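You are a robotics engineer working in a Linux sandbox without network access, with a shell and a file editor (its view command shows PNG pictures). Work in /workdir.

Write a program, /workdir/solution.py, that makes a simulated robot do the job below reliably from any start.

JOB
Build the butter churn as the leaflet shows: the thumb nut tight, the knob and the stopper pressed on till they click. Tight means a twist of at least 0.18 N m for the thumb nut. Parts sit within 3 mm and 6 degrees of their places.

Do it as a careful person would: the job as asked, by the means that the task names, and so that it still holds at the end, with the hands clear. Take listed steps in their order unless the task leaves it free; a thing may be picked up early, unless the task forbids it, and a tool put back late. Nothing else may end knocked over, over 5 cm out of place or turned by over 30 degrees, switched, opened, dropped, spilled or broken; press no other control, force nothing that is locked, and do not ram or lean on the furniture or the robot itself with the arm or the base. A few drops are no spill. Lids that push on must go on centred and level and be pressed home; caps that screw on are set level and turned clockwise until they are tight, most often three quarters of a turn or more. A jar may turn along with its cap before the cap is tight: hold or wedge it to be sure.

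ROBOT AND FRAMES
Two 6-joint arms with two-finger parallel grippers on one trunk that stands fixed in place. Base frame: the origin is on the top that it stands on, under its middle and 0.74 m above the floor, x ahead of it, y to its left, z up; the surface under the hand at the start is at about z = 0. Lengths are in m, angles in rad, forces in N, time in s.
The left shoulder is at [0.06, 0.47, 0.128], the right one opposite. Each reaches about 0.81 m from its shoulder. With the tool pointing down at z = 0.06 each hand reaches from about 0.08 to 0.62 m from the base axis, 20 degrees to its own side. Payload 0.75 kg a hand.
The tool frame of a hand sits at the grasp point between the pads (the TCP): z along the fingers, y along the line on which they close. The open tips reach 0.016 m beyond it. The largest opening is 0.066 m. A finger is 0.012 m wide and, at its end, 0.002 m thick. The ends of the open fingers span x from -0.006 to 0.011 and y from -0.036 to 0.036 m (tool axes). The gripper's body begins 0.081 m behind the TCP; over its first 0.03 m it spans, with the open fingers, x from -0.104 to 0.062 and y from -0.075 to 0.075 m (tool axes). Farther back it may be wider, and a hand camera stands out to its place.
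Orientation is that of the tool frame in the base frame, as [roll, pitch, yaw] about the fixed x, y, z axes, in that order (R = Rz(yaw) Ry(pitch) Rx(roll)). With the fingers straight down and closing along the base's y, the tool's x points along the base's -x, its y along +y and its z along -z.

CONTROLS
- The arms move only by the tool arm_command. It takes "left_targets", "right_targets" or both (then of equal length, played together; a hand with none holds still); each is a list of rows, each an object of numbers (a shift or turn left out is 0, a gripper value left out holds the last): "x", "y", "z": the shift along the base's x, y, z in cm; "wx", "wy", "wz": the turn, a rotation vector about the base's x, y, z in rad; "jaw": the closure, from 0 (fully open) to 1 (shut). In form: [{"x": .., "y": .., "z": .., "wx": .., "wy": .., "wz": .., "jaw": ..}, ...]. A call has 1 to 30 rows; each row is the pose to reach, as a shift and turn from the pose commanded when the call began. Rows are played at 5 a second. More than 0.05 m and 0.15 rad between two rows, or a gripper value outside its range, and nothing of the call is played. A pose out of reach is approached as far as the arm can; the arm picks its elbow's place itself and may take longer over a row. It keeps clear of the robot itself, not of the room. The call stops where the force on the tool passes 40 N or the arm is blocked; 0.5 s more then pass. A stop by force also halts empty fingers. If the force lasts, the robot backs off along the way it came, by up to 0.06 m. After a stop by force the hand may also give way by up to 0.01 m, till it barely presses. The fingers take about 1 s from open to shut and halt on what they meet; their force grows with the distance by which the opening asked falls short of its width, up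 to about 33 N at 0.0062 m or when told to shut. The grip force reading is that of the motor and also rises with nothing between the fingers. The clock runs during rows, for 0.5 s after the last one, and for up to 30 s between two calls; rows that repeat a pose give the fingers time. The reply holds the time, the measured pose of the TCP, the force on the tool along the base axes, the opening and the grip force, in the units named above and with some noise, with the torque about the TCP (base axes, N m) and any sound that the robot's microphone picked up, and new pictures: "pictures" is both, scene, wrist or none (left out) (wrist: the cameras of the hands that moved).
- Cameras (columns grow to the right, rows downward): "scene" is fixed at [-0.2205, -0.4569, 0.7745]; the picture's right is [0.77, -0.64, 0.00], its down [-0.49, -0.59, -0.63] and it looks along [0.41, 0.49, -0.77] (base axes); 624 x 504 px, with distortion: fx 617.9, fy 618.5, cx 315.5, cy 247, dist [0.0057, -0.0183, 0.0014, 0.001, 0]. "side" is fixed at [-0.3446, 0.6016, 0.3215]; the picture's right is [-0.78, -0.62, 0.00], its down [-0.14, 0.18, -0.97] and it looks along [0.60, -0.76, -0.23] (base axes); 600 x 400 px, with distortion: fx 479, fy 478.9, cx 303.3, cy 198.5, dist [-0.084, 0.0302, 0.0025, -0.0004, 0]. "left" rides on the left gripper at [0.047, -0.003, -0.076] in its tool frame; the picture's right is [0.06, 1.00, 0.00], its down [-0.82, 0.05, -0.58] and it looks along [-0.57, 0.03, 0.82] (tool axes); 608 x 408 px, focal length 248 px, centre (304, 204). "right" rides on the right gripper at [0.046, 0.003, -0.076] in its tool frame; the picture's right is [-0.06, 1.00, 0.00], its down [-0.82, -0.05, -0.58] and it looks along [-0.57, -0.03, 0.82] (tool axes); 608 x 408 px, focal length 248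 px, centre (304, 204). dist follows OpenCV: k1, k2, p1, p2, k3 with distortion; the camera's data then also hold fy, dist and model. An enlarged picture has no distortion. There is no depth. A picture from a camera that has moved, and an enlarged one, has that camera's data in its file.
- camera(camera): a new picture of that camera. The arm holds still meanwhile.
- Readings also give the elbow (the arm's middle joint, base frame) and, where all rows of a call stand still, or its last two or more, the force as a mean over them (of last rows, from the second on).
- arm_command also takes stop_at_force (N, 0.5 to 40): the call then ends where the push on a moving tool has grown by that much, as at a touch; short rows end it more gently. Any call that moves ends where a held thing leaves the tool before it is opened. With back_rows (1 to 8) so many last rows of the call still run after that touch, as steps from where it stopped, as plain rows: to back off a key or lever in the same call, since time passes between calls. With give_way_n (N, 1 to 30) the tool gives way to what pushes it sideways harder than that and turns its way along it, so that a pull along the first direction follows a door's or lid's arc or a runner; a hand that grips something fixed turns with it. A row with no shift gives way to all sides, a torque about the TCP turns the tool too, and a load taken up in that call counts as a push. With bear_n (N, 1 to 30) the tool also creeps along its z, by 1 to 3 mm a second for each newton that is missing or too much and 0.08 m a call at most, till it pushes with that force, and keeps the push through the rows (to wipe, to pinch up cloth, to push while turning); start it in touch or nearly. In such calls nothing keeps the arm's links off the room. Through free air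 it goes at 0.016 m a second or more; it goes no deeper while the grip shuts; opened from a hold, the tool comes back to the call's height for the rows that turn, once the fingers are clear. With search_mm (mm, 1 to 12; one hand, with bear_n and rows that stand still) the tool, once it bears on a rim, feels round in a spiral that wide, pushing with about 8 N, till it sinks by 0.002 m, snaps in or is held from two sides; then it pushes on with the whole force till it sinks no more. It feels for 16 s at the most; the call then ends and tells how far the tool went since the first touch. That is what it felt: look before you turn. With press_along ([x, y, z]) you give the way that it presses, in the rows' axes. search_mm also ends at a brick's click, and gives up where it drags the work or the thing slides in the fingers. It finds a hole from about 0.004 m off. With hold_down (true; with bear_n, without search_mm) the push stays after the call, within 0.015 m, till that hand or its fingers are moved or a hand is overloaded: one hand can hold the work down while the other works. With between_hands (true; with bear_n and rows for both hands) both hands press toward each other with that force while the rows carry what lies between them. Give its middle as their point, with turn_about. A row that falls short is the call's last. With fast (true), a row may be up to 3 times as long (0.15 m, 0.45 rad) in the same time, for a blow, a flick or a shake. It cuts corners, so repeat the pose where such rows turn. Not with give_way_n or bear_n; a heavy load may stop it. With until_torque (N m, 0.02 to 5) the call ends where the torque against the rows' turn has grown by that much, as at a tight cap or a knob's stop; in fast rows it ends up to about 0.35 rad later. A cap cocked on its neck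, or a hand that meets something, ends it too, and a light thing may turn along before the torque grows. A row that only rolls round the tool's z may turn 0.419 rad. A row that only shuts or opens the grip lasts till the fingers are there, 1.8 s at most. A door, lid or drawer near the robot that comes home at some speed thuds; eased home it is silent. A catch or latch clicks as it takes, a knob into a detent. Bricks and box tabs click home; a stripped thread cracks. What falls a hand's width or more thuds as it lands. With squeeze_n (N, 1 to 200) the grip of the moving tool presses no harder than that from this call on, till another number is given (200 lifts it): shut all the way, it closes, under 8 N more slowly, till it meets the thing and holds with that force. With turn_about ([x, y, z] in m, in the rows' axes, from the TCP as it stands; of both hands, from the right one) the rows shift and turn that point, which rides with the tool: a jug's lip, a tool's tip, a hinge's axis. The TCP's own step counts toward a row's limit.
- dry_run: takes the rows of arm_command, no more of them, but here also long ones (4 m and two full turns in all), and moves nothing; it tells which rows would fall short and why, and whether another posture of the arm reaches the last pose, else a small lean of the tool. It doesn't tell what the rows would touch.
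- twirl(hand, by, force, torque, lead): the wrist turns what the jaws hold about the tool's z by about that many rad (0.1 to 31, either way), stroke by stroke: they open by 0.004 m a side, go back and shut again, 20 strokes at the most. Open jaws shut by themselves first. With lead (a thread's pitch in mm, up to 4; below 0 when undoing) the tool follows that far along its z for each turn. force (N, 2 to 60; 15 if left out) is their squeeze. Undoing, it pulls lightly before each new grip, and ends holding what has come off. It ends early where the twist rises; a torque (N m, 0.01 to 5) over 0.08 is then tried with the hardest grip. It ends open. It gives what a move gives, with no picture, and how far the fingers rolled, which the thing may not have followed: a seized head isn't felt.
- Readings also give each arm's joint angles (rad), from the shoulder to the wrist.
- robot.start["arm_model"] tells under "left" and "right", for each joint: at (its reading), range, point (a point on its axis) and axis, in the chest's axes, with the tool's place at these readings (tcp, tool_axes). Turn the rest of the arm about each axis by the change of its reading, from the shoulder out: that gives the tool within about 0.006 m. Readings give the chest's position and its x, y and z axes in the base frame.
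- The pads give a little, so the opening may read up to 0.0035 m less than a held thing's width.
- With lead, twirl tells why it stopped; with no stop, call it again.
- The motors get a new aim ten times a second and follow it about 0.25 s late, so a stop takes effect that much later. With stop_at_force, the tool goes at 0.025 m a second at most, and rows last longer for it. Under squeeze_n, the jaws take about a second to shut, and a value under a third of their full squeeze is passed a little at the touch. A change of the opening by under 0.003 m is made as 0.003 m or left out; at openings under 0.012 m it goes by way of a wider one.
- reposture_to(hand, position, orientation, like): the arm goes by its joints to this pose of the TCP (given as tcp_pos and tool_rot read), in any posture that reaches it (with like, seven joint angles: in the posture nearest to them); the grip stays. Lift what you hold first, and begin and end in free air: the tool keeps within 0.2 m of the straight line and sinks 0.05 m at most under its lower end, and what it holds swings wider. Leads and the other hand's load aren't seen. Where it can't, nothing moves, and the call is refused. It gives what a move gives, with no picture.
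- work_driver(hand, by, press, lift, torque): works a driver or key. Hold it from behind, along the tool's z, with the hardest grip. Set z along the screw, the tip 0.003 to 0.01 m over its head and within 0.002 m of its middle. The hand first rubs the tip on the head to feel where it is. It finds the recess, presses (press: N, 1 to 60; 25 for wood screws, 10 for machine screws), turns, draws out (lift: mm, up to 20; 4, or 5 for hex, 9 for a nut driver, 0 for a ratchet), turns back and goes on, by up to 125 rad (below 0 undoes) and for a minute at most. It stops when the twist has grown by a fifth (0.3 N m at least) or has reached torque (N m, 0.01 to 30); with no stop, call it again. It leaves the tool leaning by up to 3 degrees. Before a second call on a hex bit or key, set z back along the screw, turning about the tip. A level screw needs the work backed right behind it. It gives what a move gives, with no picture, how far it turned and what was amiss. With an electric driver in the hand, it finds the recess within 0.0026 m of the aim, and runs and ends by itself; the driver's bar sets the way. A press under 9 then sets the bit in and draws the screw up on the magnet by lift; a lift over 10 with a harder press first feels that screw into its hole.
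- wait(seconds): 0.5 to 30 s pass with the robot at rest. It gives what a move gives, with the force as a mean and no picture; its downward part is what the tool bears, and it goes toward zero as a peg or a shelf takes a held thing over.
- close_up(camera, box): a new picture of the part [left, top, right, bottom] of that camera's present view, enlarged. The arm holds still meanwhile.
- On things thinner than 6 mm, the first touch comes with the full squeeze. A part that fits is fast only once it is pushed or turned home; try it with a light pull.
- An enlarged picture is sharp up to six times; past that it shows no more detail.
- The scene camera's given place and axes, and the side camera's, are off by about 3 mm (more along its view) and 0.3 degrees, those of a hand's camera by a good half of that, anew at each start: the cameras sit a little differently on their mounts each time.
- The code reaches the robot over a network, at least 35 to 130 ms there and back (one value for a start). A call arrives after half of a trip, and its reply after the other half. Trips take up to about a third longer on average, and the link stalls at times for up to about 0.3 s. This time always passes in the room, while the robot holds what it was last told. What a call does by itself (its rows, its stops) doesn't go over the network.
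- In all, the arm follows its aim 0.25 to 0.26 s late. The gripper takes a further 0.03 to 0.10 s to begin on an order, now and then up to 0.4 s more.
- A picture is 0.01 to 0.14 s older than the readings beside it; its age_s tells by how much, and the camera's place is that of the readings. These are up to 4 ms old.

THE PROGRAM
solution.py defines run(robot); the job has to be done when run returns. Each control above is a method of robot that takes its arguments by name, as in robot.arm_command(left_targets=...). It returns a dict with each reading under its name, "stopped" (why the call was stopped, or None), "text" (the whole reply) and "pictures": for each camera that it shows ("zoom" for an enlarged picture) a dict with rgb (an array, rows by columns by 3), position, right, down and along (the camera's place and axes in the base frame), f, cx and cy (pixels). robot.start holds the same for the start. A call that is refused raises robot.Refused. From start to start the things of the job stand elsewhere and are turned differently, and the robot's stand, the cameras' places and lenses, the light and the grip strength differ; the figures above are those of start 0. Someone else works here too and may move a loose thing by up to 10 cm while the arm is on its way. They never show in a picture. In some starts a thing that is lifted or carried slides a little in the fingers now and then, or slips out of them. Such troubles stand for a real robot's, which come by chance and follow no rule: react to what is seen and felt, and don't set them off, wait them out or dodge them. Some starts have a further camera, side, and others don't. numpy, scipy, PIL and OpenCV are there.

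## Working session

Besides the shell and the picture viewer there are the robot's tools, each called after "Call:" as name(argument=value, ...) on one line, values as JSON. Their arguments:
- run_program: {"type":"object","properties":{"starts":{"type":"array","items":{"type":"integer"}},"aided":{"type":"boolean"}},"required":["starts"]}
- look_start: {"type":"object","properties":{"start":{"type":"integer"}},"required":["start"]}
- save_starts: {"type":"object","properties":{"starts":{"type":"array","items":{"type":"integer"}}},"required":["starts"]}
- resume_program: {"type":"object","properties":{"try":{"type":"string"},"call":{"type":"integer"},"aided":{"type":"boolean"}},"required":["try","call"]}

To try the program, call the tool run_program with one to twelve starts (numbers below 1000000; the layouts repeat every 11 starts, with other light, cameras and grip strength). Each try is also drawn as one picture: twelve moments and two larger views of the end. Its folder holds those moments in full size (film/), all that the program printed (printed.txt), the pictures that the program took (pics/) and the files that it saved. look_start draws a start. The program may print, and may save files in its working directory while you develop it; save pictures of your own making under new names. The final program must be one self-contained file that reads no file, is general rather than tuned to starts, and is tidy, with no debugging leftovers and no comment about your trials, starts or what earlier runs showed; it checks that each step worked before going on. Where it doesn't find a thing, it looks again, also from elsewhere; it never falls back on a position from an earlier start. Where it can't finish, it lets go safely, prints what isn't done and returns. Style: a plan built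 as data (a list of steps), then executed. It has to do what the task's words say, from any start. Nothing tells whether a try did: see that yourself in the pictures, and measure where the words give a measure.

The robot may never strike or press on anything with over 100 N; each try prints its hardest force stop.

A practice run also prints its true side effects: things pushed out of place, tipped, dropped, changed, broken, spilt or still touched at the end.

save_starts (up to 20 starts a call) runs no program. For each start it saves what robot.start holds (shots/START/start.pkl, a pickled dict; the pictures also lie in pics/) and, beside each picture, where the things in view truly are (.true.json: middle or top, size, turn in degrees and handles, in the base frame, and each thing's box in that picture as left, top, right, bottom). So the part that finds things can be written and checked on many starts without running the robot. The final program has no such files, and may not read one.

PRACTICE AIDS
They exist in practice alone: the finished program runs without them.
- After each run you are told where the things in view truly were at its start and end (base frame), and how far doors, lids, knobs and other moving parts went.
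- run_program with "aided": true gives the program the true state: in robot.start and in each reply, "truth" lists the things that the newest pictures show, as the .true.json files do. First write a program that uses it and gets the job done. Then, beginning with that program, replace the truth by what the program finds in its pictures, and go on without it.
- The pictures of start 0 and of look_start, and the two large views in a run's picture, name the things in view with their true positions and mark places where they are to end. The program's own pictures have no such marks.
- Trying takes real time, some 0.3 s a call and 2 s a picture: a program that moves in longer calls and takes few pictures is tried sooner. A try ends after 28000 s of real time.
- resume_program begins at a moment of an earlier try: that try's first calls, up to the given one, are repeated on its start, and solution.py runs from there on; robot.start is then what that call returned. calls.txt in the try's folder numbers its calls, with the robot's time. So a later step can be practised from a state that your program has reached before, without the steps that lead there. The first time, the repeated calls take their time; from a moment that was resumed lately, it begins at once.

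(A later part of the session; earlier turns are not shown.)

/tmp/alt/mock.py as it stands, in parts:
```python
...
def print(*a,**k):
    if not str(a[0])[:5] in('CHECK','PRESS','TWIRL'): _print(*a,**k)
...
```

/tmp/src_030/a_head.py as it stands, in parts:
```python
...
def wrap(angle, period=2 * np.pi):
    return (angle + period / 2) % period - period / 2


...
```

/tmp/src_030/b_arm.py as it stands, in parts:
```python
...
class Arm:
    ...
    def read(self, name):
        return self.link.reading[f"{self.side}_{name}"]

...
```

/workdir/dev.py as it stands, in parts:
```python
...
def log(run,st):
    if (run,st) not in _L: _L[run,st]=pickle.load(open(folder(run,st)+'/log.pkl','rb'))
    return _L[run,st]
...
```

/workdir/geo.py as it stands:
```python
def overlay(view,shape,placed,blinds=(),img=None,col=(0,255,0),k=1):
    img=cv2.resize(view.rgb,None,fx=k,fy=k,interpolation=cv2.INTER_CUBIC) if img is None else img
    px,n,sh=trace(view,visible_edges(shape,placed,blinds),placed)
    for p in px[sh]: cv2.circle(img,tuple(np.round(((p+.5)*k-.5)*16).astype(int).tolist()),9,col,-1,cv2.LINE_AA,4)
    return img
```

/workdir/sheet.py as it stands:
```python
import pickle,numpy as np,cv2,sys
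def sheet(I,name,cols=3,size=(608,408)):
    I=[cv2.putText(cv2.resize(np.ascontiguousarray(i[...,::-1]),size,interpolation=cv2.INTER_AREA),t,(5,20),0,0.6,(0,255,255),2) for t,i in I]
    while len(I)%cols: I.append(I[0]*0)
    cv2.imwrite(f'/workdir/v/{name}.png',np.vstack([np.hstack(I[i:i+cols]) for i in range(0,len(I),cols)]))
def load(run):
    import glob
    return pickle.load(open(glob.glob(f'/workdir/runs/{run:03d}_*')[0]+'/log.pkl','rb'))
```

Call:
run_program(starts=[1200,1201,1202,1203,1204,1205,1206,1207,1208,1209,1210,1211], aided=true)

```text
start 1200: the program ran to its end; ended at 414 s after 339 calls; force stops 0; side effects: none; picture: runs/030_start1200/film.png
truly, at the start (base frame, m): churn pot middle [0.19, -0.036, 0.058], turned -80.0 degrees; churn shaft middle [0.26, -0.311, 0.081], turned -88.0 degrees; wooden dasher middle [0.249, 0.24, 0.016], turned -86.0 degrees; blue spacer middle [0.257, -0.201, 0.011], turned -88.0 degrees; wooden dasher middle [0.243, 0.143, 0.016], turned -86.0 degrees; churn lid middle [0.114, 0.208, 0.018], turned -86.0 degrees; white bush middle [0.204, -0.258, 0.014], turned -88.0 degrees; red crank middle [0.077, -0.257, 0.016], turned -88.0 degrees; steel washer middle [0.139, -0.322, 0.016], turned -88.0 degrees; green stopper middle [0.155, 0.113, 0.016], turned -86.0 degrees; thumb nut middle [0.139, -0.255, 0.012], turned -88.0 degrees; black knob middle [0.142, -0.198, 0.021], turned -88.0 degrees; churn leaflet middle [0.474, -0.049, 0.133], turned -86.0 degrees; dasher tray middle [0.17, 0.186, 0.007], turned -86.0 degrees; shaft tray middle [0.169, -0.259, 0.011], turned -88.0 degrees
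truly, at the end (base frame, m): churn pot middle [0.203, -0.038, 0.058], turned -80.0 degrees; churn shaft middle [0.203, -0.039, 0.097], turned -63.0 degrees; wooden dasher middle [0.203, -0.038, 0.055], turned -63.0 degrees; blue spacer middle [0.203, -0.038, 0.074], turned -20.0 degrees; wooden dasher middle [0.203, -0.038, 0.093], turned -3.0 degrees; churn lid middle [0.203, -0.04, 0.122], turned 31.0 degrees; white bush middle [0.282, -0.142, 0.017], turned 140.0 degrees; red crank middle [0.077, -0.257, 0.016], turned -88.0 degrees; steel washer middle [0.139, -0.322, 0.016], turned -88.0 degrees; green stopper middle [0.155, 0.113, 0.016], turned -86.0 degrees; thumb nut middle [0.139, -0.255, 0.012], turned -88.0 degrees; black knob middle [0.142, -0.198, 0.021], turned -88.0 degrees; shaft tray middle [0.169, -0.259, 0.011], turned -88.0 degrees; dasher tray middle [0.17, 0.186, 0.007], turned -86.0 degrees; napkin middle [0.315, 0.443, 0.02], its own corners [[0.324, 0.457, 0.001], [0.218, 0.387, 0.003], [0.215, 0.483, 0.008], [0.319, 0.418, 0.054]], 19% lying open; churn leaflet middle [0.474, -0.049, 0.133], turned -86.0 degrees
SLIDE right [185. -34. 116.] [18.  0.  0.]
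DROP upper dasher 198 from [240.  49. 180.] to ([0.266, 0.073, 0.022], 16)
SETBACK upper dasher #198: let fall
DROP bush 337 from [254. -86. 189.] to ([0.282, -0.142, 0.017], 138)
SKIP bush
Not done: bush, stopper, crank, washer, nut, knob (bush).
end #339 t 413.8

start 1201: the program ran to its end; ended at 485 s after 377 calls; force stops 0; side effects: none; picture: runs/030_start1201/film.png
truly, at the start (base frame, m): churn pot middle [0.201, -0.04, 0.058], turned -78.0 degrees; churn shaft middle [0.276, -0.305, 0.081], turned -90.0 degrees; wooden dasher middle [0.254, 0.222, 0.016], turned -95.0 degrees; blue spacer middle [0.277, -0.195, 0.011], turned -90.0 degrees; wooden dasher middle [0.233, 0.128, 0.016], turned -95.0 degrees; churn lid middle [0.115, 0.212, 0.018], turned -95.0 degrees; white bush middle [0.222, -0.249, 0.014], turned -90.0 degrees; red crank middle [0.095, -0.244, 0.016], turned -90.0 degrees; steel washer middle [0.154, -0.311, 0.016], turned -90.0 degrees; green stopper middle [0.141, 0.112, 0.016], turned -95.0 degrees; thumb nut middle [0.157, -0.244, 0.012], turned -90.0 degrees; black knob middle [0.162, -0.187, 0.021], turned -90.0 degrees; churn leaflet middle [0.459, -0.035, 0.133], turned -86.0 degrees; dasher tray middle [0.168, 0.182, 0.007], turned -95.0 degrees; shaft tray middle [0.187, -0.249, 0.011], turned -90.0 degrees
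truly, at the end (base frame, m): churn pot middle [0.201, -0.04, 0.058], turned -78.0 degrees; churn shaft middle [0.201, -0.041, 0.097], turned -60.0 degrees; wooden dasher middle [0.201, -0.04, 0.055], turned -60.0 degrees; wooden dasher middle [0.201, -0.041, 0.093], turned 0.0 degrees; churn lid middle [0.2, -0.041, 0.122], turned 31.0 degrees; white bush middle [0.2, -0.041, 0.134], turned -90.0 degrees; red crank middle [0.122, -0.199, 0.014], turned -16.0 degrees; steel washer middle [0.157, -0.327, 0.01], turned -114.0 degrees; green stopper middle [0.23, -0.023, 0.126], turned -77.0 degrees; thumb nut middle [0.156, -0.245, 0.012], turned -91.0 degrees; black knob middle [0.116, -0.28, 0.015], turned 176.0 degrees; shaft tray middle [0.186, -0.25, 0.011], turned -91.0 degrees; dasher tray middle [0.168, 0.182, 0.007], turned -95.0 degrees; napkin middle [0.315, 0.443, 0.02], its own corners [[0.324, 0.457, 0.001], [0.218, 0.387, 0.003], [0.215, 0.483, 0.008], [0.319, 0.418, 0.054]], 19% lying open; churn leaflet middle [0.459, -0.035, 0.133], turned -86.0 degrees
DROP crank 375 from [194. -82. 200.] to ([0.122, -0.199, 0.014], 90)
SKIP crank
Not done: crank, washer, nut, knob (crank).
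end #377 t 485.2

start 1202: the program ran to its end; ended at 598 s after 473 calls; force stops 0; side effects: none; picture: runs/030_start1202/film.png
truly, at the start (base frame, m): churn pot middle [0.17, -0.044, 0.058], turned -74.0 degrees; churn shaft middle [0.255, -0.327, 0.081], turned -95.0 degrees; wooden dasher middle [0.243, 0.233, 0.016], turned -91.0 degrees; blue spacer middle [0.265, -0.218, 0.011], turned -95.0 degrees; wooden dasher middle [0.229, 0.137, 0.016], turned -91.0 degrees; churn lid middle [0.105, 0.212, 0.018], turned -91.0 degrees; white bush middle [0.205, -0.268, 0.014], turned -95.0 degrees; red crank middle [0.079, -0.252, 0.016], turned -95.0 degrees; steel washer middle [0.133, -0.323, 0.016], turned -95.0 degrees; green stopper middle [0.139, 0.114, 0.016], turned -91.0 degrees; thumb nut middle [0.141, -0.257, 0.012], turned -95.0 degrees; black knob middle [0.151, -0.2, 0.021], turned -95.0 degrees; napkin middle [0.315, 0.443, 0.02], its own corners [[0.324, 0.457, 0.001], [0.218, 0.387, 0.003], [0.215, 0.483, 0.008], [0.319, 0.418, 0.054]], 19% lying open; shaft tray middle [0.171, -0.264, 0.011], turned -95.0 degrees; dasher tray middle [0.16, 0.186, 0.007], turned -91.0 degrees; churn leaflet middle [0.481, -0.033, 0.133], turned -83.0 degrees
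truly, at the end (base frame, m): churn pot middle [0.204, -0.04, 0.058], turned -78.0 degrees; churn shaft middle [0.204, -0.04, 0.097], turned -121.0 degrees; wooden dasher middle [0.204, -0.04, 0.055], turned -1.0 degrees; blue spacer middle [0.205, -0.04, 0.074], turned -33.0 degrees; wooden dasher middle [0.205, -0.04, 0.093], turned -62.0 degrees; churn lid middle [0.203, -0.04, 0.122], turned -8.0 degrees; white bush middle [0.204, -0.04, 0.134], turned -107.0 degrees; red crank middle [0.313, -0.131, 0.007], turned -10.0 degrees; steel washer middle [0.132, -0.323, 0.016], turned -96.0 degrees; green stopper middle [0.238, -0.045, 0.126], turned -75.0 degrees; thumb nut middle [0.141, -0.256, 0.012], turned -96.0 degrees; black knob middle [0.151, -0.2, 0.021], turned -96.0 degrees; shaft tray middle [0.17, -0.264, 0.011], turned -96.0 degrees; dasher tray middle [0.16, 0.186, 0.007], turned -91.0 degrees; napkin middle [0.315, 0.443, 0.02], its own corners [[0.324, 0.457, 0.001], [0.218, 0.387, 0.003], [0.215, 0.483, 0.008], [0.319, 0.418, 0.054]], 19% lying open; churn leaflet middle [0.481, -0.033, 0.133], turned -83.0 degrees
SLIDE right [165. -39. 116.] [38.  0.  0.]
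DROP upper dasher 197 from [245.  34. 200.] to ([0.246, 0.061, 0.021], 15)
SETBACK upper dasher #197: let fall
SETBACK upper dasher #212: the upper dasher isn't seen on the churn
SETBACK upper dasher #225: the upper dasher isn't seen on the churn
DROP crank 471 from [223. -64. 217.] to ([0.313, -0.131, 0.007], 168)
SKIP crank
Not done: crank, washer, nut, knob (crank).
end #473 t 598.2

start 1203: the program ran to its end; ended at 546 s after 425 calls; force stops 0; side effects: none; picture: runs/030_start1203/film.png
truly, at the start (base frame, m): churn pot middle [0.196, -0.047, 0.058], turned -100.0 degrees; churn shaft middle [0.256, -0.321, 0.081], turned -92.0 degrees; wooden dasher middle [0.257, 0.241, 0.016], turned -89.0 degrees; blue spacer middle [0.26, -0.211, 0.011], turned -92.0 degrees; wooden dasher middle [0.246, 0.144, 0.016], turned -89.0 degrees; churn lid middle [0.12, 0.215, 0.018], turned -89.0 degrees; white bush middle [0.203, -0.264, 0.014], turned -92.0 degrees; red crank middle [0.077, -0.255, 0.016], turned -92.0 degrees; steel washer middle [0.134, -0.323, 0.016], turned -92.0 degrees; green stopper middle [0.157, 0.119, 0.016], turned -89.0 degrees; thumb nut middle [0.139, -0.257, 0.012], turned -92.0 degrees; black knob middle [0.146, -0.2, 0.021], turned -92.0 degrees; churn leaflet middle [0.48, -0.058, 0.133], turned -88.0 degrees; dasher tray middle [0.176, 0.191, 0.007], turned -89.0 degrees; shaft tray middle [0.168, -0.263, 0.011], turned -92.0 degrees
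truly, at the end (base frame, m): churn pot middle [0.197, -0.048, 0.058], turned -100.0 degrees; churn shaft middle [0.197, -0.048, 0.097], turned -116.0 degrees; wooden dasher middle [0.197, -0.048, 0.055], turned -55.0 degrees; blue spacer middle [0.197, -0.047, 0.074], turned -27.0 degrees; wooden dasher middle [0.197, -0.048, 0.093], turned 4.0 degrees; churn lid middle [0.197, -0.047, 0.122], turned 16.0 degrees; white bush middle [0.197, -0.047, 0.134], turned -92.0 degrees; red crank middle [0.087, -0.092, 0.012], turned 74.0 degrees; steel washer middle [0.133, -0.324, 0.016], turned -92.0 degrees; green stopper middle [0.234, -0.121, 0.012], turned 129.0 degrees; thumb nut middle [0.138, -0.257, 0.012], turned -92.0 degrees; black knob middle [0.149, -0.204, 0.021], turned -98.0 degrees; shaft tray middle [0.168, -0.263, 0.011], turned -92.0 degrees; dasher tray middle [0.176, 0.191, 0.007], turned -89.0 degrees; napkin middle [0.315, 0.443, 0.02], its own corners [[0.324, 0.457, 0.001], [0.218, 0.387, 0.003], [0.215, 0.483, 0.008], [0.319, 0.418, 0.054]], 19% lying open; churn leaflet middle [0.48, -0.058, 0.133], turned -88.0 degrees
DROP stopper 363 from [251. -12. 212.] to ([0.234, -0.121, 0.012], 90)
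SKIP stopper
DROP crank 388 from [ 134. -119.  165.] to ([0.087, -0.092, 0.012], 0)
SETBACK crank #388: let fall
SETBACK crank #398: no pose of the right hand suits the crank
SETBACK crank #401: no pose of the right hand suits the crank
SETBACK crank #411: no pose of the right hand suits the crank
SETBACK crank #421: no pose of the right hand suits the crank
Not done: crank, washer, nut, knob (no pose of the right hand suits the crank).
end #425 t 545.6

start 1204: the program ran to its end; ended at 464 s after 382 calls; force stops 0; side effects: none; picture: runs/030_start1204/film.png
truly, at the start (base frame, m): churn pot middle [0.202, -0.045, 0.058], turned -81.0 degrees; churn shaft middle [0.275, -0.311, 0.081], turned -92.0 degrees; wooden dasher middle [0.255, 0.23, 0.016], turned -90.0 degrees; blue spacer middle [0.279, -0.201, 0.011], turned -92.0 degrees; wooden dasher middle [0.243, 0.134, 0.016], turned -90.0 degrees; churn lid middle [0.118, 0.207, 0.018], turned -90.0 degrees; white bush middle [0.222, -0.254, 0.014], turned -92.0 degrees; red crank middle [0.096, -0.245, 0.016], turned -92.0 degrees; steel washer middle [0.153, -0.314, 0.016], turned -92.0 degrees; green stopper middle [0.153, 0.11, 0.016], turned -90.0 degrees; thumb nut middle [0.158, -0.247, 0.012], turned -92.0 degrees; black knob middle [0.165, -0.19, 0.021], turned -92.0 degrees; napkin middle [0.315, 0.443, 0.02], its own corners [[0.324, 0.457, 0.001], [0.218, 0.387, 0.003], [0.215, 0.483, 0.008], [0.319, 0.418, 0.054]], 19% lying open; shaft tray middle [0.187, -0.253, 0.011], turned -92.0 degrees; churn leaflet middle [0.453, -0.022, 0.133], turned -93.0 degrees; dasher tray middle [0.173, 0.182, 0.007], turned -90.0 degrees
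truly, at the end (base frame, m): churn pot middle [0.202, -0.045, 0.058], turned -81.0 degrees; churn shaft middle [0.202, -0.045, 0.097], turned -61.0 degrees; wooden dasher middle [0.203, -0.045, 0.055], turned 1.0 degrees; blue spacer middle [0.202, -0.045, 0.074], turned -34.0 degrees; wooden dasher middle [0.223, -0.004, 0.128], turned -61.0 degrees; churn lid middle [0.118, 0.206, 0.018], turned -90.0 degrees; white bush middle [0.222, -0.254, 0.014], turned -92.0 degrees; red crank middle [0.096, -0.245, 0.016], turned -92.0 degrees; steel washer middle [0.153, -0.314, 0.016], turned -92.0 degrees; green stopper middle [0.153, 0.109, 0.016], turned -90.0 degrees; thumb nut middle [0.158, -0.247, 0.012], turned -92.0 degrees; black knob middle [0.165, -0.19, 0.021], turned -92.0 degrees; shaft tray middle [0.187, -0.253, 0.011], turned -92.0 degrees; dasher tray middle [0.173, 0.181, 0.007], turned -90.0 degrees; napkin middle [0.315, 0.443, 0.02], its own corners [[0.324, 0.457, 0.001], [0.218, 0.387, 0.003], [0.215, 0.483, 0.008], [0.319, 0.418, 0.054]], 19% lying open; churn leaflet middle [0.453, -0.022, 0.133], turned -93.0 degrees
DROP lower dasher 93 from [278. 114. 148.] to ([0.28, 0.119, 0.028], 21)
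SETBACK lower dasher #93: let fall
MISSING ['upper dasher']
SETBACK lower dasher #131: the fingers missed the lower dasher
SETBACK lower dasher #150: the lower dasher is no longer under the hand
DROP upper dasher 277 from [228.   8. 241.] to ([0.223, -0.004, 0.128], 0)
SETBACK upper dasher #277: let fall
SETBACK upper dasher #292: the upper dasher isn't seen on the churn
SETBACK upper dasher #305: the upper dasher isn't seen on the churn
MISSING ['upper dasher']
SETBACK upper dasher #342: the upper dasher isn't found
MISSING ['upper dasher']
SETBACK upper dasher #378: the upper dasher isn't found
Not done: upper dasher, lid, bush, stopper, crank, washer, nut, knob (the upper dasher isn't found).
end #382 t 463.5

start 1205: the program ran to its end; ended at 793 s after 705 calls; force stops 0; side effects: none; picture: runs/030_start1205/film.png
truly, at the start (base frame, m): churn pot middle [0.195, -0.045, 0.058], turned -70.0 degrees; churn shaft middle [0.26, -0.314, 0.081], turned -89.0 degrees; wooden dasher middle [0.242, 0.242, 0.016], turned -89.0 degrees; blue spacer middle [0.257, -0.204, 0.011], turned -89.0 degrees; wooden dasher middle [0.232, 0.145, 0.016], turned -89.0 degrees; churn lid middle [0.106, 0.216, 0.018], turned -89.0 degrees; white bush middle [0.204, -0.261, 0.014], turned -89.0 degrees; red crank middle [0.076, -0.26, 0.016], turned -89.0 degrees; steel washer middle [0.138, -0.324, 0.016], turned -89.0 degrees; green stopper middle [0.142, 0.12, 0.016], turned -89.0 degrees; thumb nut middle [0.138, -0.257, 0.012], turned -89.0 degrees; black knob middle [0.142, -0.2, 0.021], turned -89.0 degrees; napkin middle [0.315, 0.443, 0.02], its own corners [[0.324, 0.457, 0.001], [0.218, 0.387, 0.003], [0.215, 0.483, 0.008], [0.319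, 0.418, 0.054]], 19% lying open; shaft tray middle [0.169, -0.262, 0.011], turned -89.0 degrees; churn leaflet middle [0.464, -0.069, 0.133], turned -99.0 degrees; dasher tray middle [0.161, 0.192, 0.007], turned -89.0 degrees
truly, at the end (base frame, m): churn pot middle [0.196, -0.041, 0.058], turned -69.0 degrees; churn shaft middle [0.197, -0.041, 0.097], turned -116.0 degrees; wooden dasher middle [0.196, -0.041, 0.055], turned -56.0 degrees; blue spacer middle [0.196, -0.041, 0.074], turned 77.0 degrees; wooden dasher middle [0.197, -0.041, 0.093], turned 64.0 degrees; churn lid middle [0.196, -0.041, 0.122], turned 30.0 degrees; white bush middle [0.196, -0.041, 0.134], turned -89.0 degrees; red crank middle [0.223, -0.039, 0.155], turned 4.0 degrees; steel washer middle [0.197, -0.041, 0.159], turned -81.0 degrees; green stopper middle [0.133, 0.134, 0.016], turned -115.0 degrees; thumb nut middle [0.169, -0.173, 0.014], turned -60.0 degrees; black knob middle [0.142, -0.201, 0.021], turned -89.0 degrees; shaft tray middle [0.168, -0.262, 0.011], turned -89.0 degrees; dasher tray middle [0.161, 0.192, 0.007], turned -89.0 degrees; napkin middle [0.315, 0.443, 0.02], its own corners [[0.324, 0.457, 0.001], [0.218, 0.387, 0.003], [0.215, 0.483, 0.008], [0.319, 0.418, 0.054]], 19% lying open; churn leaflet middle [0.464, -0.069, 0.133], turned -99.0 degrees
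DROP spacer 145 from [ 260. -107.  161.] to ([0.234, -0.118, 0.007], 0)
SETBACK spacer #145: let fall
DROP upper dasher 243 from [248.  92. 125.] to ([0.239, 0.122, 0.022], 9)
SETBACK upper dasher #243: let fall
DROP stopper 424 from [155. 118. 115.] to ([0.133, 0.134, 0.016], 68)
SKIP stopper
DROP washer 493 from [ 224. -144.  190.] to ([0.22, -0.16, 0.016], 0)
SETBACK washer #493: let fall
DROP nut 560 from [ 167. -160.  193.] to ([0.169, -0.173, 0.014], 21)
SETBACK nut #560: let fall
SETBACK nut #594: the nut isn't found
SETBACK nut #629: the nut isn't found
SETBACK nut #664: the nut isn't found
SETBACK nut #699: the nut isn't found
Not done: nut, knob (the nut isn't found).
end #705 t 793.0

start 1206: the program ran to its end; ended at 1210 s after 818 calls; force stops 0; side effects: none; picture: runs/030_start1206/film.png
truly, at the start (base frame, m): churn pot middle [0.202, -0.053, 0.058], turned -84.0 degrees; churn shaft middle [0.257, -0.328, 0.081], turned -93.0 degrees; wooden dasher middle [0.255, 0.23, 0.016], turned -90.0 degrees; blue spacer middle [0.262, -0.218, 0.011], turned -93.0 degrees; wooden dasher middle [0.243, 0.134, 0.016], turned -90.0 degrees; churn lid middle [0.118, 0.207, 0.018], turned -90.0 degrees; white bush middle [0.205, -0.27, 0.014], turned -93.0 degrees; red crank middle [0.078, -0.26, 0.016], turned -93.0 degrees; steel washer middle [0.135, -0.329, 0.016], turned -93.0 degrees; green stopper middle [0.153, 0.11, 0.016], turned -90.0 degrees; thumb nut middle [0.14, -0.262, 0.012], turned -93.0 degrees; black knob middle [0.148, -0.205, 0.021], turned -93.0 degrees; napkin middle [0.315, 0.443, 0.02], its own corners [[0.324, 0.457, 0.001], [0.218, 0.387, 0.003], [0.215, 0.483, 0.008], [0.319, 0.418, 0.054]],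 19% lying open; shaft tray middle [0.17, -0.269, 0.011], turned -93.0 degrees; churn leaflet middle [0.457, -0.077, 0.133], turned -90.0 degrees
truly, at the end (base frame, m): churn pot middle [0.21, -0.056, 0.058], turned -82.0 degrees; churn shaft middle [0.212, -0.056, 0.097], turned -111.0 degrees; wooden dasher middle [0.212, -0.056, 0.093], turned -110.0 degrees; blue spacer middle [0.211, -0.056, 0.074], turned -19.0 degrees; wooden dasher middle [0.211, -0.056, 0.055], turned -104.0 degrees; churn lid middle [0.212, -0.056, 0.122], turned 32.0 degrees; white bush middle [0.212, -0.056, 0.134], turned -113.0 degrees; red crank middle [0.233, -0.073, 0.156], turned -39.0 degrees; steel washer middle [0.213, -0.057, 0.158], turned -85.0 degrees; green stopper middle [0.242, -0.037, 0.126], turned -60.0 degrees; thumb nut middle [0.214, -0.057, 0.167], turned -137.0 degrees; black knob middle [0.257, -0.091, 0.17], turned -78.0 degrees; shaft tray middle [0.17, -0.269, 0.011], turned -93.0 degrees; dasher tray middle [0.173, 0.182, 0.007], turned -90.0 degrees; napkin middle [0.315, 0.443, 0.02], its own corners [[0.324, 0.457, 0.001], [0.218, 0.387, 0.003], [0.215, 0.483, 0.008], [0.319, 0.418, 0.054]], 19% lying open; churn leaflet middle [0.457, -0.077, 0.133], turned -90.0 degrees
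SLIDE right [188. -42. 116.] [15.  0.  0.]
DROP lower dasher 103 from [268.  86. 160.] to ([0.268, 0.083, 0.027], 8)
SETBACK lower dasher #103: let fall
SETBACK upper dasher #248: the upper dasher is no longer under the hand
MISSING ['upper dasher']
SETBACK upper dasher #305: the upper dasher isn't found
end #818 t 1210.1

start 1207: the program ran to its end; ended at 781 s after 1166 calls; force stops 0; side effects: none; picture: runs/030_start1207/film.png
truly, at the start (base frame, m): churn pot middle [0.17, -0.037, 0.058], turned -115.0 degrees; churn shaft middle [0.262, -0.311, 0.081], turned -92.0 degrees; wooden dasher middle [0.238, 0.238, 0.016], turned -90.0 degrees; blue spacer middle [0.265, -0.201, 0.011], turned -92.0 degrees; wooden dasher middle [0.226, 0.142, 0.016], turned -90.0 degrees; churn lid middle [0.101, 0.215, 0.018], turned -90.0 degrees; white bush middle [0.208, -0.255, 0.014], turned -92.0 degrees; red crank middle [0.082, -0.246, 0.016], turned -92.0 degrees; steel washer middle [0.139, -0.315, 0.016], turned -92.0 degrees; green stopper middle [0.136, 0.118, 0.016], turned -90.0 degrees; thumb nut middle [0.144, -0.248, 0.012], turned -92.0 degrees; black knob middle [0.15, -0.191, 0.021], turned -92.0 degrees; napkin middle [0.315, 0.443, 0.02], its own corners [[0.324, 0.457, 0.001], [0.218, 0.387, 0.003], [0.215, 0.483, 0.008], [0.319, 0.418, 0.054]], 19% lying open; shaft tray middle [0.173, -0.254, 0.011], turned -92.0 degrees; churn leaflet middle [0.451, -0.037, 0.133], turned -84.0 degrees
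truly, at the end (base frame, m): churn pot middle [0.205, -0.038, 0.058], turned -116.0 degrees; churn shaft middle [0.205, -0.038, 0.097], turned -61.0 degrees; wooden dasher middle [0.205, -0.038, 0.055], turned 59.0 degrees; wooden dasher middle [0.311, 0.003, 0.012], turned 61.0 degrees; churn lid middle [0.205, -0.039, 0.122], turned -14.0 degrees; white bush middle [0.205, -0.039, 0.134], turned -86.0 degrees; red crank middle [0.082, -0.246, 0.016], turned -92.0 degrees; steel washer middle [0.139, -0.315, 0.016], turned -92.0 degrees; green stopper middle [0.035, 0.109, 0.016], turned 8.0 degrees; thumb nut middle [0.143, -0.248, 0.012], turned -92.0 degrees; black knob middle [0.15, -0.191, 0.021], turned -92.0 degrees; shaft tray middle [0.173, -0.254, 0.011], turned -92.0 degrees; dasher tray middle [0.156, 0.19, 0.007], turned -90.0 degrees; napkin middle [0.315, 0.443, 0.02], its own corners [[0.324, 0.457, 0.001], [0.218, 0.387, 0.003], [0.215, 0.483, 0.008], [0.319, 0.418, 0.054]], 19% lying open; churn leaflet middle [0.451, -0.037, 0.133], turned -84.0 degrees
SLIDE right [165. -35. 116.] [38.  0.  0.]
DROP lower dasher 119 from [267. 126. 145.] to ([0.269, 0.156, 0.033], 14)
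SETBACK lower dasher #119: let fall
DROP upper dasher 230 from [242.  68. 182.] to ([0.246, 0.058, 0.013], 176)
SKIP upper dasher
DROP lid 254 from [203. 106. 211.] to ([0.192, 0.131, 0.023], 7)
SETBACK lid #254: let fall
MISSING ['stopper']
MISSING ['stopper']
SETBACK stopper #573: the stopper isn't found
MISSING ['stopper']
SETBACK stopper #720: the stopper isn't found
MISSING ['stopper']
SETBACK stopper #867: the stopper isn't found
MISSING ['stopper']
SETBACK stopper #1015: the stopper isn't found
MISSING ['stopper']
SETBACK stopper #1162: the stopper isn't found
Not done: stopper, crank, washer, nut, knob (the stopper isn't found).
end #1166 t 780.7

start 1208: the program ran to its end; ended at 568 s after 456 calls; force stops 0; side effects: none; picture: runs/030_start1208/film.png
truly, at the start (base frame, m): churn pot middle [0.198, -0.051, 0.058], turned -91.0 degrees; churn shaft middle [0.263, -0.306, 0.081], turned -88.0 degrees; wooden dasher middle [0.256, 0.233, 0.016], turned -92.0 degrees; blue spacer middle [0.26, -0.196, 0.011], turned -88.0 degrees; wooden dasher middle [0.24, 0.137, 0.016], turned -92.0 degrees; churn lid middle [0.118, 0.215, 0.018], turned -92.0 degrees; white bush middle [0.206, -0.252, 0.014], turned -88.0 degrees; red crank middle [0.079, -0.252, 0.016], turned -88.0 degrees; steel washer middle [0.141, -0.316, 0.016], turned -88.0 degrees; green stopper middle [0.149, 0.117, 0.016], turned -92.0 degrees; thumb nut middle [0.141, -0.249, 0.012], turned -88.0 degrees; black knob middle [0.145, -0.192, 0.021], turned -88.0 degrees; napkin middle [0.315, 0.443, 0.02], its own corners [[0.324, 0.457, 0.001], [0.218, 0.387, 0.003], [0.215, 0.483, 0.008], [0.319, 0.418, 0.054]], 19% lying open; shaft tray middle [0.171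, -0.253, 0.011], turned -88.0 degrees; churn leaflet middle [0.484, -0.052, 0.133], turned -94.0 degrees; dasher tray middle [0.172, 0.188, 0.007], turned -92.0 degrees
truly, at the end (base frame, m): churn pot middle [0.196, -0.049, 0.058], turned -91.0 degrees; churn shaft middle [0.196, -0.049, 0.097], turned -63.0 degrees; wooden dasher middle [0.196, -0.049, 0.055], turned -63.0 degrees; wooden dasher middle [0.196, -0.049, 0.093], turned -63.0 degrees; churn lid middle [0.195, -0.049, 0.122], turned -60.0 degrees; white bush middle [0.195, -0.049, 0.134], turned -87.0 degrees; red crank middle [0.079, -0.252, 0.016], turned -88.0 degrees; steel washer middle [0.141, -0.316, 0.016], turned -88.0 degrees; green stopper middle [0.165, 0.133, 0.016], turned -89.0 degrees; thumb nut middle [0.141, -0.249, 0.012], turned -88.0 degrees; black knob middle [0.145, -0.192, 0.021], turned -88.0 degrees; shaft tray middle [0.171, -0.253, 0.011], turned -88.0 degrees; dasher tray middle [0.172, 0.188, 0.007], turned -92.0 degrees; napkin middle [0.315, 0.443, 0.02], its own corners [[0.324, 0.457, 0.001], [0.218, 0.387, 0.003], [0.215, 0.483, 0.008], [0.319, 0.418, 0.054]], 19% lying open; churn leaflet middle [0.484, -0.052, 0.133], turned -94.0 degrees
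DROP lid 245 from [194.  79. 211.] to ([0.192, 0.058, 0.029], 2)
SETBACK lid #245: let fall
SETBACK stopper #382: no pose of the left hand suits the stopper
SETBACK stopper #386: no pose of the left hand suits the stopper
SETBACK stopper #417: no pose of the left hand suits the stopper
SETBACK stopper #421: no pose of the left hand suits the stopper
SETBACK stopper #446: no pose of the left hand suits the stopper
Not done: stopper, crank, washer, nut, knob (no pose of the left hand suits the stopper).
end #456 t 567.8

start 1209: the program ran to its end; ended at 742 s after 570 calls; force stops 0; side effects: none; picture: runs/030_start1209/film.png
truly, at the start (base frame, m): churn pot middle [0.185, -0.053, 0.058], turned -92.0 degrees; churn shaft middle [0.272, -0.304, 0.081], turned -89.0 degrees; wooden dasher middle [0.248, 0.23, 0.016], turned -91.0 degrees; blue spacer middle [0.27, -0.194, 0.011], turned -89.0 degrees; wooden dasher middle [0.234, 0.134, 0.016], turned -91.0 degrees; churn lid middle [0.11, 0.21, 0.018], turned -91.0 degrees; white bush middle [0.216, -0.25, 0.014], turned -89.0 degrees; red crank middle [0.089, -0.248, 0.016], turned -89.0 degrees; steel washer middle [0.151, -0.313, 0.016], turned -89.0 degrees; green stopper middle [0.143, 0.112, 0.016], turned -91.0 degrees; thumb nut middle [0.151, -0.246, 0.012], turned -89.0 degrees; black knob middle [0.155, -0.189, 0.021], turned -89.0 degrees; napkin middle [0.315, 0.443, 0.02], its own corners [[0.324, 0.457, 0.001], [0.218, 0.387, 0.003], [0.215, 0.483, 0.008], [0.319, 0.418, 0.054]], 19% lying open; shaft tray middle [0.181, -0.25, 0.011], turned -89.0 degrees; churn leaflet middle [0.453, -0.044, 0.133], turned -94.0 degrees; dasher tray middle [0.165, 0.184, 0.007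], turned -91.0 degrees
truly, at the end (base frame, m): churn pot middle [0.194, -0.056, 0.058], turned -89.0 degrees; churn shaft middle [0.195, -0.056, 0.097], turned -60.0 degrees; wooden dasher middle [0.195, -0.056, 0.055], turned -59.0 degrees; blue spacer middle [0.195, -0.056, 0.074], turned -15.0 degrees; wooden dasher middle [0.195, -0.055, 0.093], turned -59.0 degrees; churn lid middle [0.194, -0.055, 0.122], turned 3.0 degrees; white bush middle [0.195, -0.056, 0.134], turned -90.0 degrees; red crank middle [0.222, -0.055, 0.155], turned 0.0 degrees; steel washer middle [0.224, -0.05, 0.154], turned -83.0 degrees; green stopper middle [0.164, 0.055, 0.012], turned 179.0 degrees; thumb nut middle [0.151, -0.246, 0.012], turned -89.0 degrees; black knob middle [0.155, -0.189, 0.021], turned -89.0 degrees; shaft tray middle [0.181, -0.25, 0.011], turned -89.0 degrees; dasher tray middle [0.165, 0.184, 0.007], turned -91.0 degrees; napkin middle [0.315, 0.443, 0.02], its own corners [[0.324, 0.457, 0.001], [0.218, 0.387, 0.003], [0.215, 0.483, 0.008], [0.319, 0.418, 0.054]], 19% lying open; churn leaflet middle [0.453, -0.044, 0.133], turned -94.0 degrees
SLIDE right [189. -56. 116.] [14.  0.  0.]
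DROP upper dasher 238 from [240.  20. 196.] to ([0.245, 0.03, 0.02], 15)
SETBACK upper dasher #238: let fall
SETBACK upper dasher #253: the upper dasher isn't seen on the churn
SETBACK upper dasher #266: the upper dasher isn't seen on the churn
DROP stopper 442 from [187.  52. 146.] to ([0.164, 0.055, 0.012], 90)
SKIP stopper
DROP washer 510 from [227. -55. 225.] to ([0.223, -0.051, 0.154], 6)
SETBACK washer #510: let fall
SETBACK washer #522: the washer isn't down on its seat
SETBACK washer #536: the fingers missed the washer
SETBACK washer #550: the fingers missed the washer
SETBACK washer #565: the fingers missed the washer
Not done: washer, nut, knob (the fingers missed the washer).
end #570 t 741.7

start 1210: the program ran to its end; ended at 800 s after 663 calls; force stops 0; side effects: none; picture: runs/030_start1210/film.png
truly, at the start (base frame, m): churn pot middle [0.19, -0.031, 0.058], turned -92.0 degrees; churn shaft middle [0.261, -0.317, 0.081], turned -91.0 degrees; wooden dasher middle [0.243, 0.229, 0.016], turned -92.0 degrees; blue spacer middle [0.263, -0.207, 0.011], turned -91.0 degrees; wooden dasher middle [0.227, 0.133, 0.016], turned -92.0 degrees; churn lid middle [0.105, 0.211, 0.018], turned -92.0 degrees; white bush middle [0.207, -0.261, 0.014], turned -91.0 degrees; red crank middle [0.08, -0.255, 0.016], turned -91.0 degrees; steel washer middle [0.139, -0.322, 0.016], turned -91.0 degrees; green stopper middle [0.136, 0.113, 0.016], turned -92.0 degrees; thumb nut middle [0.142, -0.255, 0.012], turned -91.0 degrees; black knob middle [0.148, -0.198, 0.021], turned -91.0 degrees; churn leaflet middle [0.449, -0.028, 0.133], turned -96.0 degrees; dasher tray middle [0.159, 0.184, 0.007], turned -92.0 degrees; shaft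 tray middle [0.172, -0.261, 0.011], turned -91.0 degrees
truly, at the end (base frame, m): churn pot middle [0.205, -0.028, 0.058], turned -96.0 degrees; churn shaft middle [0.205, -0.029, 0.097], turned -118.0 degrees; wooden dasher middle [0.205, -0.028, 0.055], turned -58.0 degrees; blue spacer middle [0.204, -0.029, 0.074], turned -29.0 degrees; wooden dasher middle [0.205, -0.029, 0.093], turned 1.0 degrees; churn lid middle [0.205, -0.029, 0.122], turned 29.0 degrees; white bush middle [0.205, -0.029, 0.134], turned -94.0 degrees; red crank middle [0.219, -0.052, 0.155], turned -58.0 degrees; steel washer middle [0.336, -0.072, 0.002], turned 145.0 degrees; green stopper middle [0.235, -0.012, 0.126], turned -92.0 degrees; thumb nut middle [0.142, -0.255, 0.012], turned -91.0 degrees; black knob middle [0.148, -0.198, 0.021], turned -91.0 degrees; shaft tray middle [0.172, -0.261, 0.011], turned -91.0 degrees; dasher tray middle [0.159, 0.184, 0.007], turned -92.0 degrees; napkin middle [0.315, 0.443, 0.02], its own corners [[0.324, 0.457, 0.001], [0.218, 0.387, 0.003], [0.215, 0.483, 0.008], [0.319, 0.418, 0.054]], 19% lying open; churn leaflet middle [0.449, -0.028, 0.133], turned -96.0 degrees
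SLIDE right [185. -30. 116.] [18.  0.  0.]
DROP upper dasher 224 from [235.  72. 168.] to ([0.247, 0.125, 0.016], 0)
SETBACK upper dasher #224: let fall
DROP washer 556 from [241. -51. 229.] to ([0.336, -0.072, 0.002], 0)
SETBACK washer #556: let fall
SETBACK washer #570: the washer isn't seen on the churn
SETBACK washer #582: the washer isn't seen on the churn
SETBACK washer #620: no pose of the right hand suits the washer
SETBACK washer #659: no pose of the right hand suits the washer
Not done: washer, nut, knob (no pose of the right hand suits the washer).
end #663 t 800.2

start 1211: the program ran to its end; ended at 591 s after 528 calls; force stops 0; side effects: none; picture: runs/030_start1211/film.png
truly, at the start (base frame, m): churn pot middle [0.19, -0.036, 0.058], turned -80.0 degrees; churn shaft middle [0.26, -0.311, 0.081], turned -88.0 degrees; wooden dasher middle [0.249, 0.24, 0.016], turned -86.0 degrees; blue spacer middle [0.257, -0.201, 0.011], turned -88.0 degrees; wooden dasher middle [0.243, 0.143, 0.016], turned -86.0 degrees; churn lid middle [0.114, 0.208, 0.018], turned -86.0 degrees; white bush middle [0.204, -0.258, 0.014], turned -88.0 degrees; red crank middle [0.077, -0.257, 0.016], turned -88.0 degrees; steel washer middle [0.139, -0.322, 0.016], turned -88.0 degrees; green stopper middle [0.155, 0.113, 0.016], turned -86.0 degrees; thumb nut middle [0.139, -0.255, 0.012], turned -88.0 degrees; black knob middle [0.142, -0.198, 0.021], turned -88.0 degrees; churn leaflet middle [0.474, -0.049, 0.133], turned -86.0 degrees; dasher tray middle [0.17, 0.186, 0.007], turned -86.0 degrees; shaft tray middle [0.169, -0.259, 0.011], turned -88.0 degrees
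truly, at the end (base frame, m): churn pot middle [0.231, -0.065, 0.058], turned -80.0 degrees; churn shaft middle [0.231, -0.065, 0.097], turned -62.0 degrees; wooden dasher middle [0.231, -0.065, 0.055], turned -62.0 degrees; blue spacer middle [0.231, -0.065, 0.074], turned -18.0 degrees; wooden dasher middle [0.231, -0.065, 0.093], turned -2.0 degrees; churn lid middle [0.23, -0.065, 0.122], turned -59.0 degrees; white bush middle [0.231, -0.065, 0.134], turned -86.0 degrees; red crank middle [0.077, -0.257, 0.016], turned -88.0 degrees; steel washer middle [0.139, -0.322, 0.016], turned -88.0 degrees; green stopper middle [0.152, 0.117, 0.016], turned -86.0 degrees; thumb nut middle [0.139, -0.255, 0.012], turned -88.0 degrees; black knob middle [0.142, -0.198, 0.021], turned -88.0 degrees; shaft tray middle [0.169, -0.259, 0.011], turned -88.0 degrees; dasher tray middle [0.17, 0.186, 0.007], turned -86.0 degrees; napkin middle [0.315, 0.443, 0.02], its own corners [[0.324, 0.457, 0.001], [0.218, 0.387, 0.003], [0.215, 0.483, 0.008], [0.319, 0.418, 0.054]], 19% lying open; churn leaflet middle [0.474, -0.049, 0.133], turned -86.0 degrees
SLIDE right [185. -34. 116.] [18.  0.  0.]
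SLIDE right [252. -52. 116.] [-30.   0.   0.]
DROP lid 268 from [201.  78. 185.] to ([0.211, 0.052, 0.026], 4)
SETBACK lid #268: let fall
SETBACK stopper #423: no pose of the left hand suits the stopper
SETBACK stopper #461: no pose of the left hand suits the stopper
SETBACK stopper #487: no pose of the left hand suits the stopper
SETBACK stopper #491: no pose of the left hand suits the stopper
SETBACK stopper #518: no pose of the left hand suits the stopper
Not done: stopper, crank, washer, nut, knob (no pose of the left hand suits the stopper).
end #528 t 591.2
```

```bash
cd /workdir && ls runs/030_start1206 | head -30; for s in 1208 1211; do echo "--- $s"; grep -E "^(==|SETBACK|DROP|CHECK)|stance|GATE" runs/030_start$s/debug.txt | sed -n '/== lid/,/== bush/p' | cut -c1-140; done; echo --- 1205; sed -n '/SETBACK nut #560/,/SETBACK nut #594/p' runs/030_start1205/debug.txt | grep -i "nut" | cut -c1-130 | head -24
```

```text
calls.txt
debug.txt
film
film.png
log.pkl
pics
printed.txt
solution.py
state_bush_415.pkl
state_crank_518.pkl
state_knob_770.pkl
state_lid_363.pkl
state_lower_dasher_106.pkl
state_lower_dasher_81.pkl
state_nut_601.pkl
state_shaft_40.pkl
state_spacer_203.pkl
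state_stopper_460.pkl
state_upper_dasher_239.pkl
state_upper_dasher_252.pkl
state_upper_dasher_309.pkl
state_washer_565.pkl
--- 1208
== lid #217 t 274.7 offsets [-0.   0.2 -0.1  0.7  1.1 -1.4]
DROP lid 245 from [194.  79. 211.] to ([0.192, 0.058, 0.029], 2)
SETBACK lid #245: let fall
== lid #247 t 314.3 offsets [-0.   0.2 -0.1  0.8  1.1 -1.3]
== survey left #248
   GATE lid/shaft passed by 7.0 lat 7.6 in 8 calls
   GATE lid/pot passed by 8.1 lat 3.0 in 14 calls
CHECK lid [-1.4  2.4 -1.6]
   stance [140.  20.   0.] place yaw 80
== bush #315 t 406.1 offsets [ 0.   0.1 -0.1  3.5 -3.4 -0.3]
--- 1211
== lid #242 t 311.3 offsets [-0.   0.3 -0.2 -0.4  1.5  2.6]
DROP lid 268 from [201.  78. 185.] to ([0.211, 0.052, 0.026], 4)
SETBACK lid #268: let fall
== lid #270 t 348.8 offsets [-0.   0.3 -0.2 -0.4  1.5  2.7]
== survey left #271
   GATE lid/shaft passed by 5.1 lat 3.1 in 6 calls
   GATE lid/pot passed by 9.0 lat 1.2 in 9 calls
CHECK lid [-1.4 -0.2 -2.5]
   stance [140.  20.   0.] place yaw 82
== bush #331 t 429.0 offsets [ 0.   0.3  0.1  3.8 -1.5  4.6]
--- 1205
SETBACK nut #560: let fall
== nut #563 t 687.0 offsets [-0.   0.4 -0.  -4.5 -0.1 -2.2]
     #568 nut s4 0.60/265 d [ 0.  -0.3  0.6] err [ 8 -9 -5] tilt 21/9.9
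     #574 nut s20 0.25/271 NO d [1.2 0.5 0.5] err [ 9 -8 -4] tilt 21/11.6
     #574 nut s8 0.30/270 NO d [-1.2  0.9  3.8] err [ 7 -8 -1] tilt 21/10.2
     #578 nut s4 0.62/265 d [-0.8 -1.   3.3] err [ 8 -9 -4] tilt 21/10.4
     #584 nut s20 0.29/269 NO d [-1.   1.   3.3] err [ 7 -8 -1] tilt 21/9.3
     #584 nut s8 0.29/271 NO d [-1.2  0.6  3.2] err [ 7 -8 -1] tilt 21/11.9
     #588 nut s4 0.59/265 d [-0.1 -0.8  0.3] err [ 8 -9 -4] tilt 21/10.3
     #594 nut s20 0.27/269 NO d [ 0.7 -0.2  1.8] err [ 9 -9 -2] tilt 21/13.8
     #594 nut s8 0.30/269 NO d [-0.6  0.3  3.3] err [ 7 -8 -1] tilt 21/12.5
SETBACK nut #594: the nut isn't found
```

```bash
cd /workdir; python3 - <<'EOF'
exec(open('/workdir/dev.py').read())
N={'churn pot':'pot','churn shaft':'shaft','wooden dasher':'dasher','churn lid':'lid','white bush':'bush','red crank':'crank','steel washer':'washer','thumb nut':'nut','black knob':'knob'}
for run,sts in ((23,range(500,512)),(25,range(700,712)),(26,range(800,812)),(30,[1206])):
  for st in sts:
    L=log(run,st)['log']; last={}
    for e in L:
        if e['step']=='knob' and 'truth' in e['r']:
            for t in e['r']['truth']:
                if t['name'] in N: last.setdefault(N[t['name']],{})[round(t['centre'][2],2)]=t
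    if 'nut' not in last or 'pot' not in last: continue
    g=lambda k:list(last[k].values())[-1]
    p=np.array(g('pot')['centre'])
    s=f"{st} "+' '.join(f"{k} {np.round((np.array(g(k)['centre'])-p)[:2]*1e3).astype(int)}" for k in('lid','nut') if k in last)
    if 'shaft' in last: s+=f" shaft tilt {g('shaft')['tilt']} dashers {[int(wrap(t['yaw']-g('shaft')['yaw'],60)) for t in last.get('dasher',{}).values()]} crank {int(wrap(g('crank')['yaw']-g('shaft')['yaw'],60))} tilt {g('crank')['tilt']}"
    print(s)
EOF
```

```text
500 lid [ 1 -1] nut [ 3 -3] shaft tilt 2 dashers [0, 0] crank 12 tilt 2
501 lid [ 2 -1] nut [ 3 -2] shaft tilt 2 dashers [1, 0] crank 12 tilt 2
502 lid [2 0] nut [ 3 -1] shaft tilt 2 dashers [-1, -1] crank 12 tilt 2
503 lid [ 2 -1] nut [ 3 -3] shaft tilt 1 dashers [-4, -3] crank 12 tilt 1
504 lid [ 1 -1] nut [ 3 -3] shaft tilt 2 dashers [-3, -3] crank 12 tilt 2
505 lid [ 1 -1] nut [ 3 -1] shaft tilt 2 dashers [0, 5] crank 12 tilt 2
506 lid [ 1 -1] nut [ 2 -2] shaft tilt 2 dashers [-1, 0] crank 12 tilt 2
507 lid [ 1 -1] nut [ 3 -3] shaft tilt 2 dashers [0, 0] crank 12 tilt 2
508 lid [ 1 -1] nut [ 3 -2] shaft tilt 2 dashers [0, 0] crank 12 tilt 2
509 lid [2 0] nut [ 3 -2] shaft tilt 2 dashers [-1, -1] crank 12 tilt 2
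510 lid [ 1 -1] nut [ 3 -2] shaft tilt 2 dashers [0, 0] crank 12 tilt 2
511 lid [ 1 -1] nut [ 3 -2] shaft tilt 2 dashers [0, 0] crank 12 tilt 2
700 lid [ 1 -1] nut [ 3 -2] shaft tilt 1 dashers [0, 0] crank 12 tilt 1
701 lid [ 1 -1] nut [ 2 -3] shaft tilt 2 dashers [0, 0] crank 12 tilt 2
702 lid [ 1 -1] nut [ 3 -2] shaft tilt 2 dashers [-1, 2] crank 12 tilt 2
703 lid [2 0] nut [ 4 -1] shaft tilt 1 dashers [0, -1] crank 12 tilt 1
704 lid [1 0] nut [ 3 -2] shaft tilt 2 dashers [-2, 0] crank 12 tilt 2
706 lid [ 2 -1] nut [ 3 -3] shaft tilt 2 dashers [-1, 1] crank 13 tilt 2
707 lid [ 2 -1] nut [ 3 -2] shaft tilt 2 dashers [0, -2] crank 12 tilt 2
708 lid [1 0] nut [ 3 -1] shaft tilt 2 dashers [0, 0] crank 13 tilt 2
709 lid [ 1 -1] nut [ 3 -2] shaft tilt 2 dashers [-1, -1] crank 12 tilt 2
710 lid [ 1 -1] nut [ 3 -2] shaft tilt 2 dashers [-1, 0] crank 12 tilt 2
711 lid [ 2 -1] nut [ 3 -2] shaft tilt 1 dashers [0, 0] crank 13 tilt 1
800 lid [ 1 -1] nut [ 2 -2] shaft tilt 1 dashers [0, -1] crank 11 tilt 1
801 lid [1 1] nut [2 0] shaft tilt 1 dashers [0, 1] crank 12 tilt 179
802 lid [2 0] nut [ 3 -2] shaft tilt 1 dashers [0, 0] crank 11 tilt 1
803 lid [ 1 -1] nut [ 3 -1] shaft tilt 2 dashers [-1, 0] crank 12 tilt 2
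804 lid [2 0] nut [ 3 -2] shaft tilt 2 dashers [-1, 0] crank 12 tilt 2
805 lid [ 1 -1] nut [ 3 -2] shaft tilt 2 dashers [-1, -1] crank 12 tilt 2
806 lid [2 0] nut [ 3 -1] shaft tilt 2 dashers [0, 0] crank 11 tilt 2
807 lid [ 2 -1] nut [ 3 -2] shaft tilt 1 dashers [0, 0] crank 12 tilt 2
808 lid [1 0] nut [ 3 -2] shaft tilt 2 dashers [-1, 0] crank 12 tilt 2
809 lid [ 1 -1] nut [ 3 -2] shaft tilt 2 dashers [0, 0] crank 12 tilt 2
810 lid [ 1 -1] nut [ 2 -2] shaft tilt 1 dashers [0, 0] crank 12 tilt 1
811 lid [2 0] nut [ 4 -1] shaft tilt 2 dashers [0, 0] crank 12 tilt 2
1206 lid [2 0] nut [ 4 -1] shaft tilt 2 dashers [1, 7] crank 12 tilt 2
```

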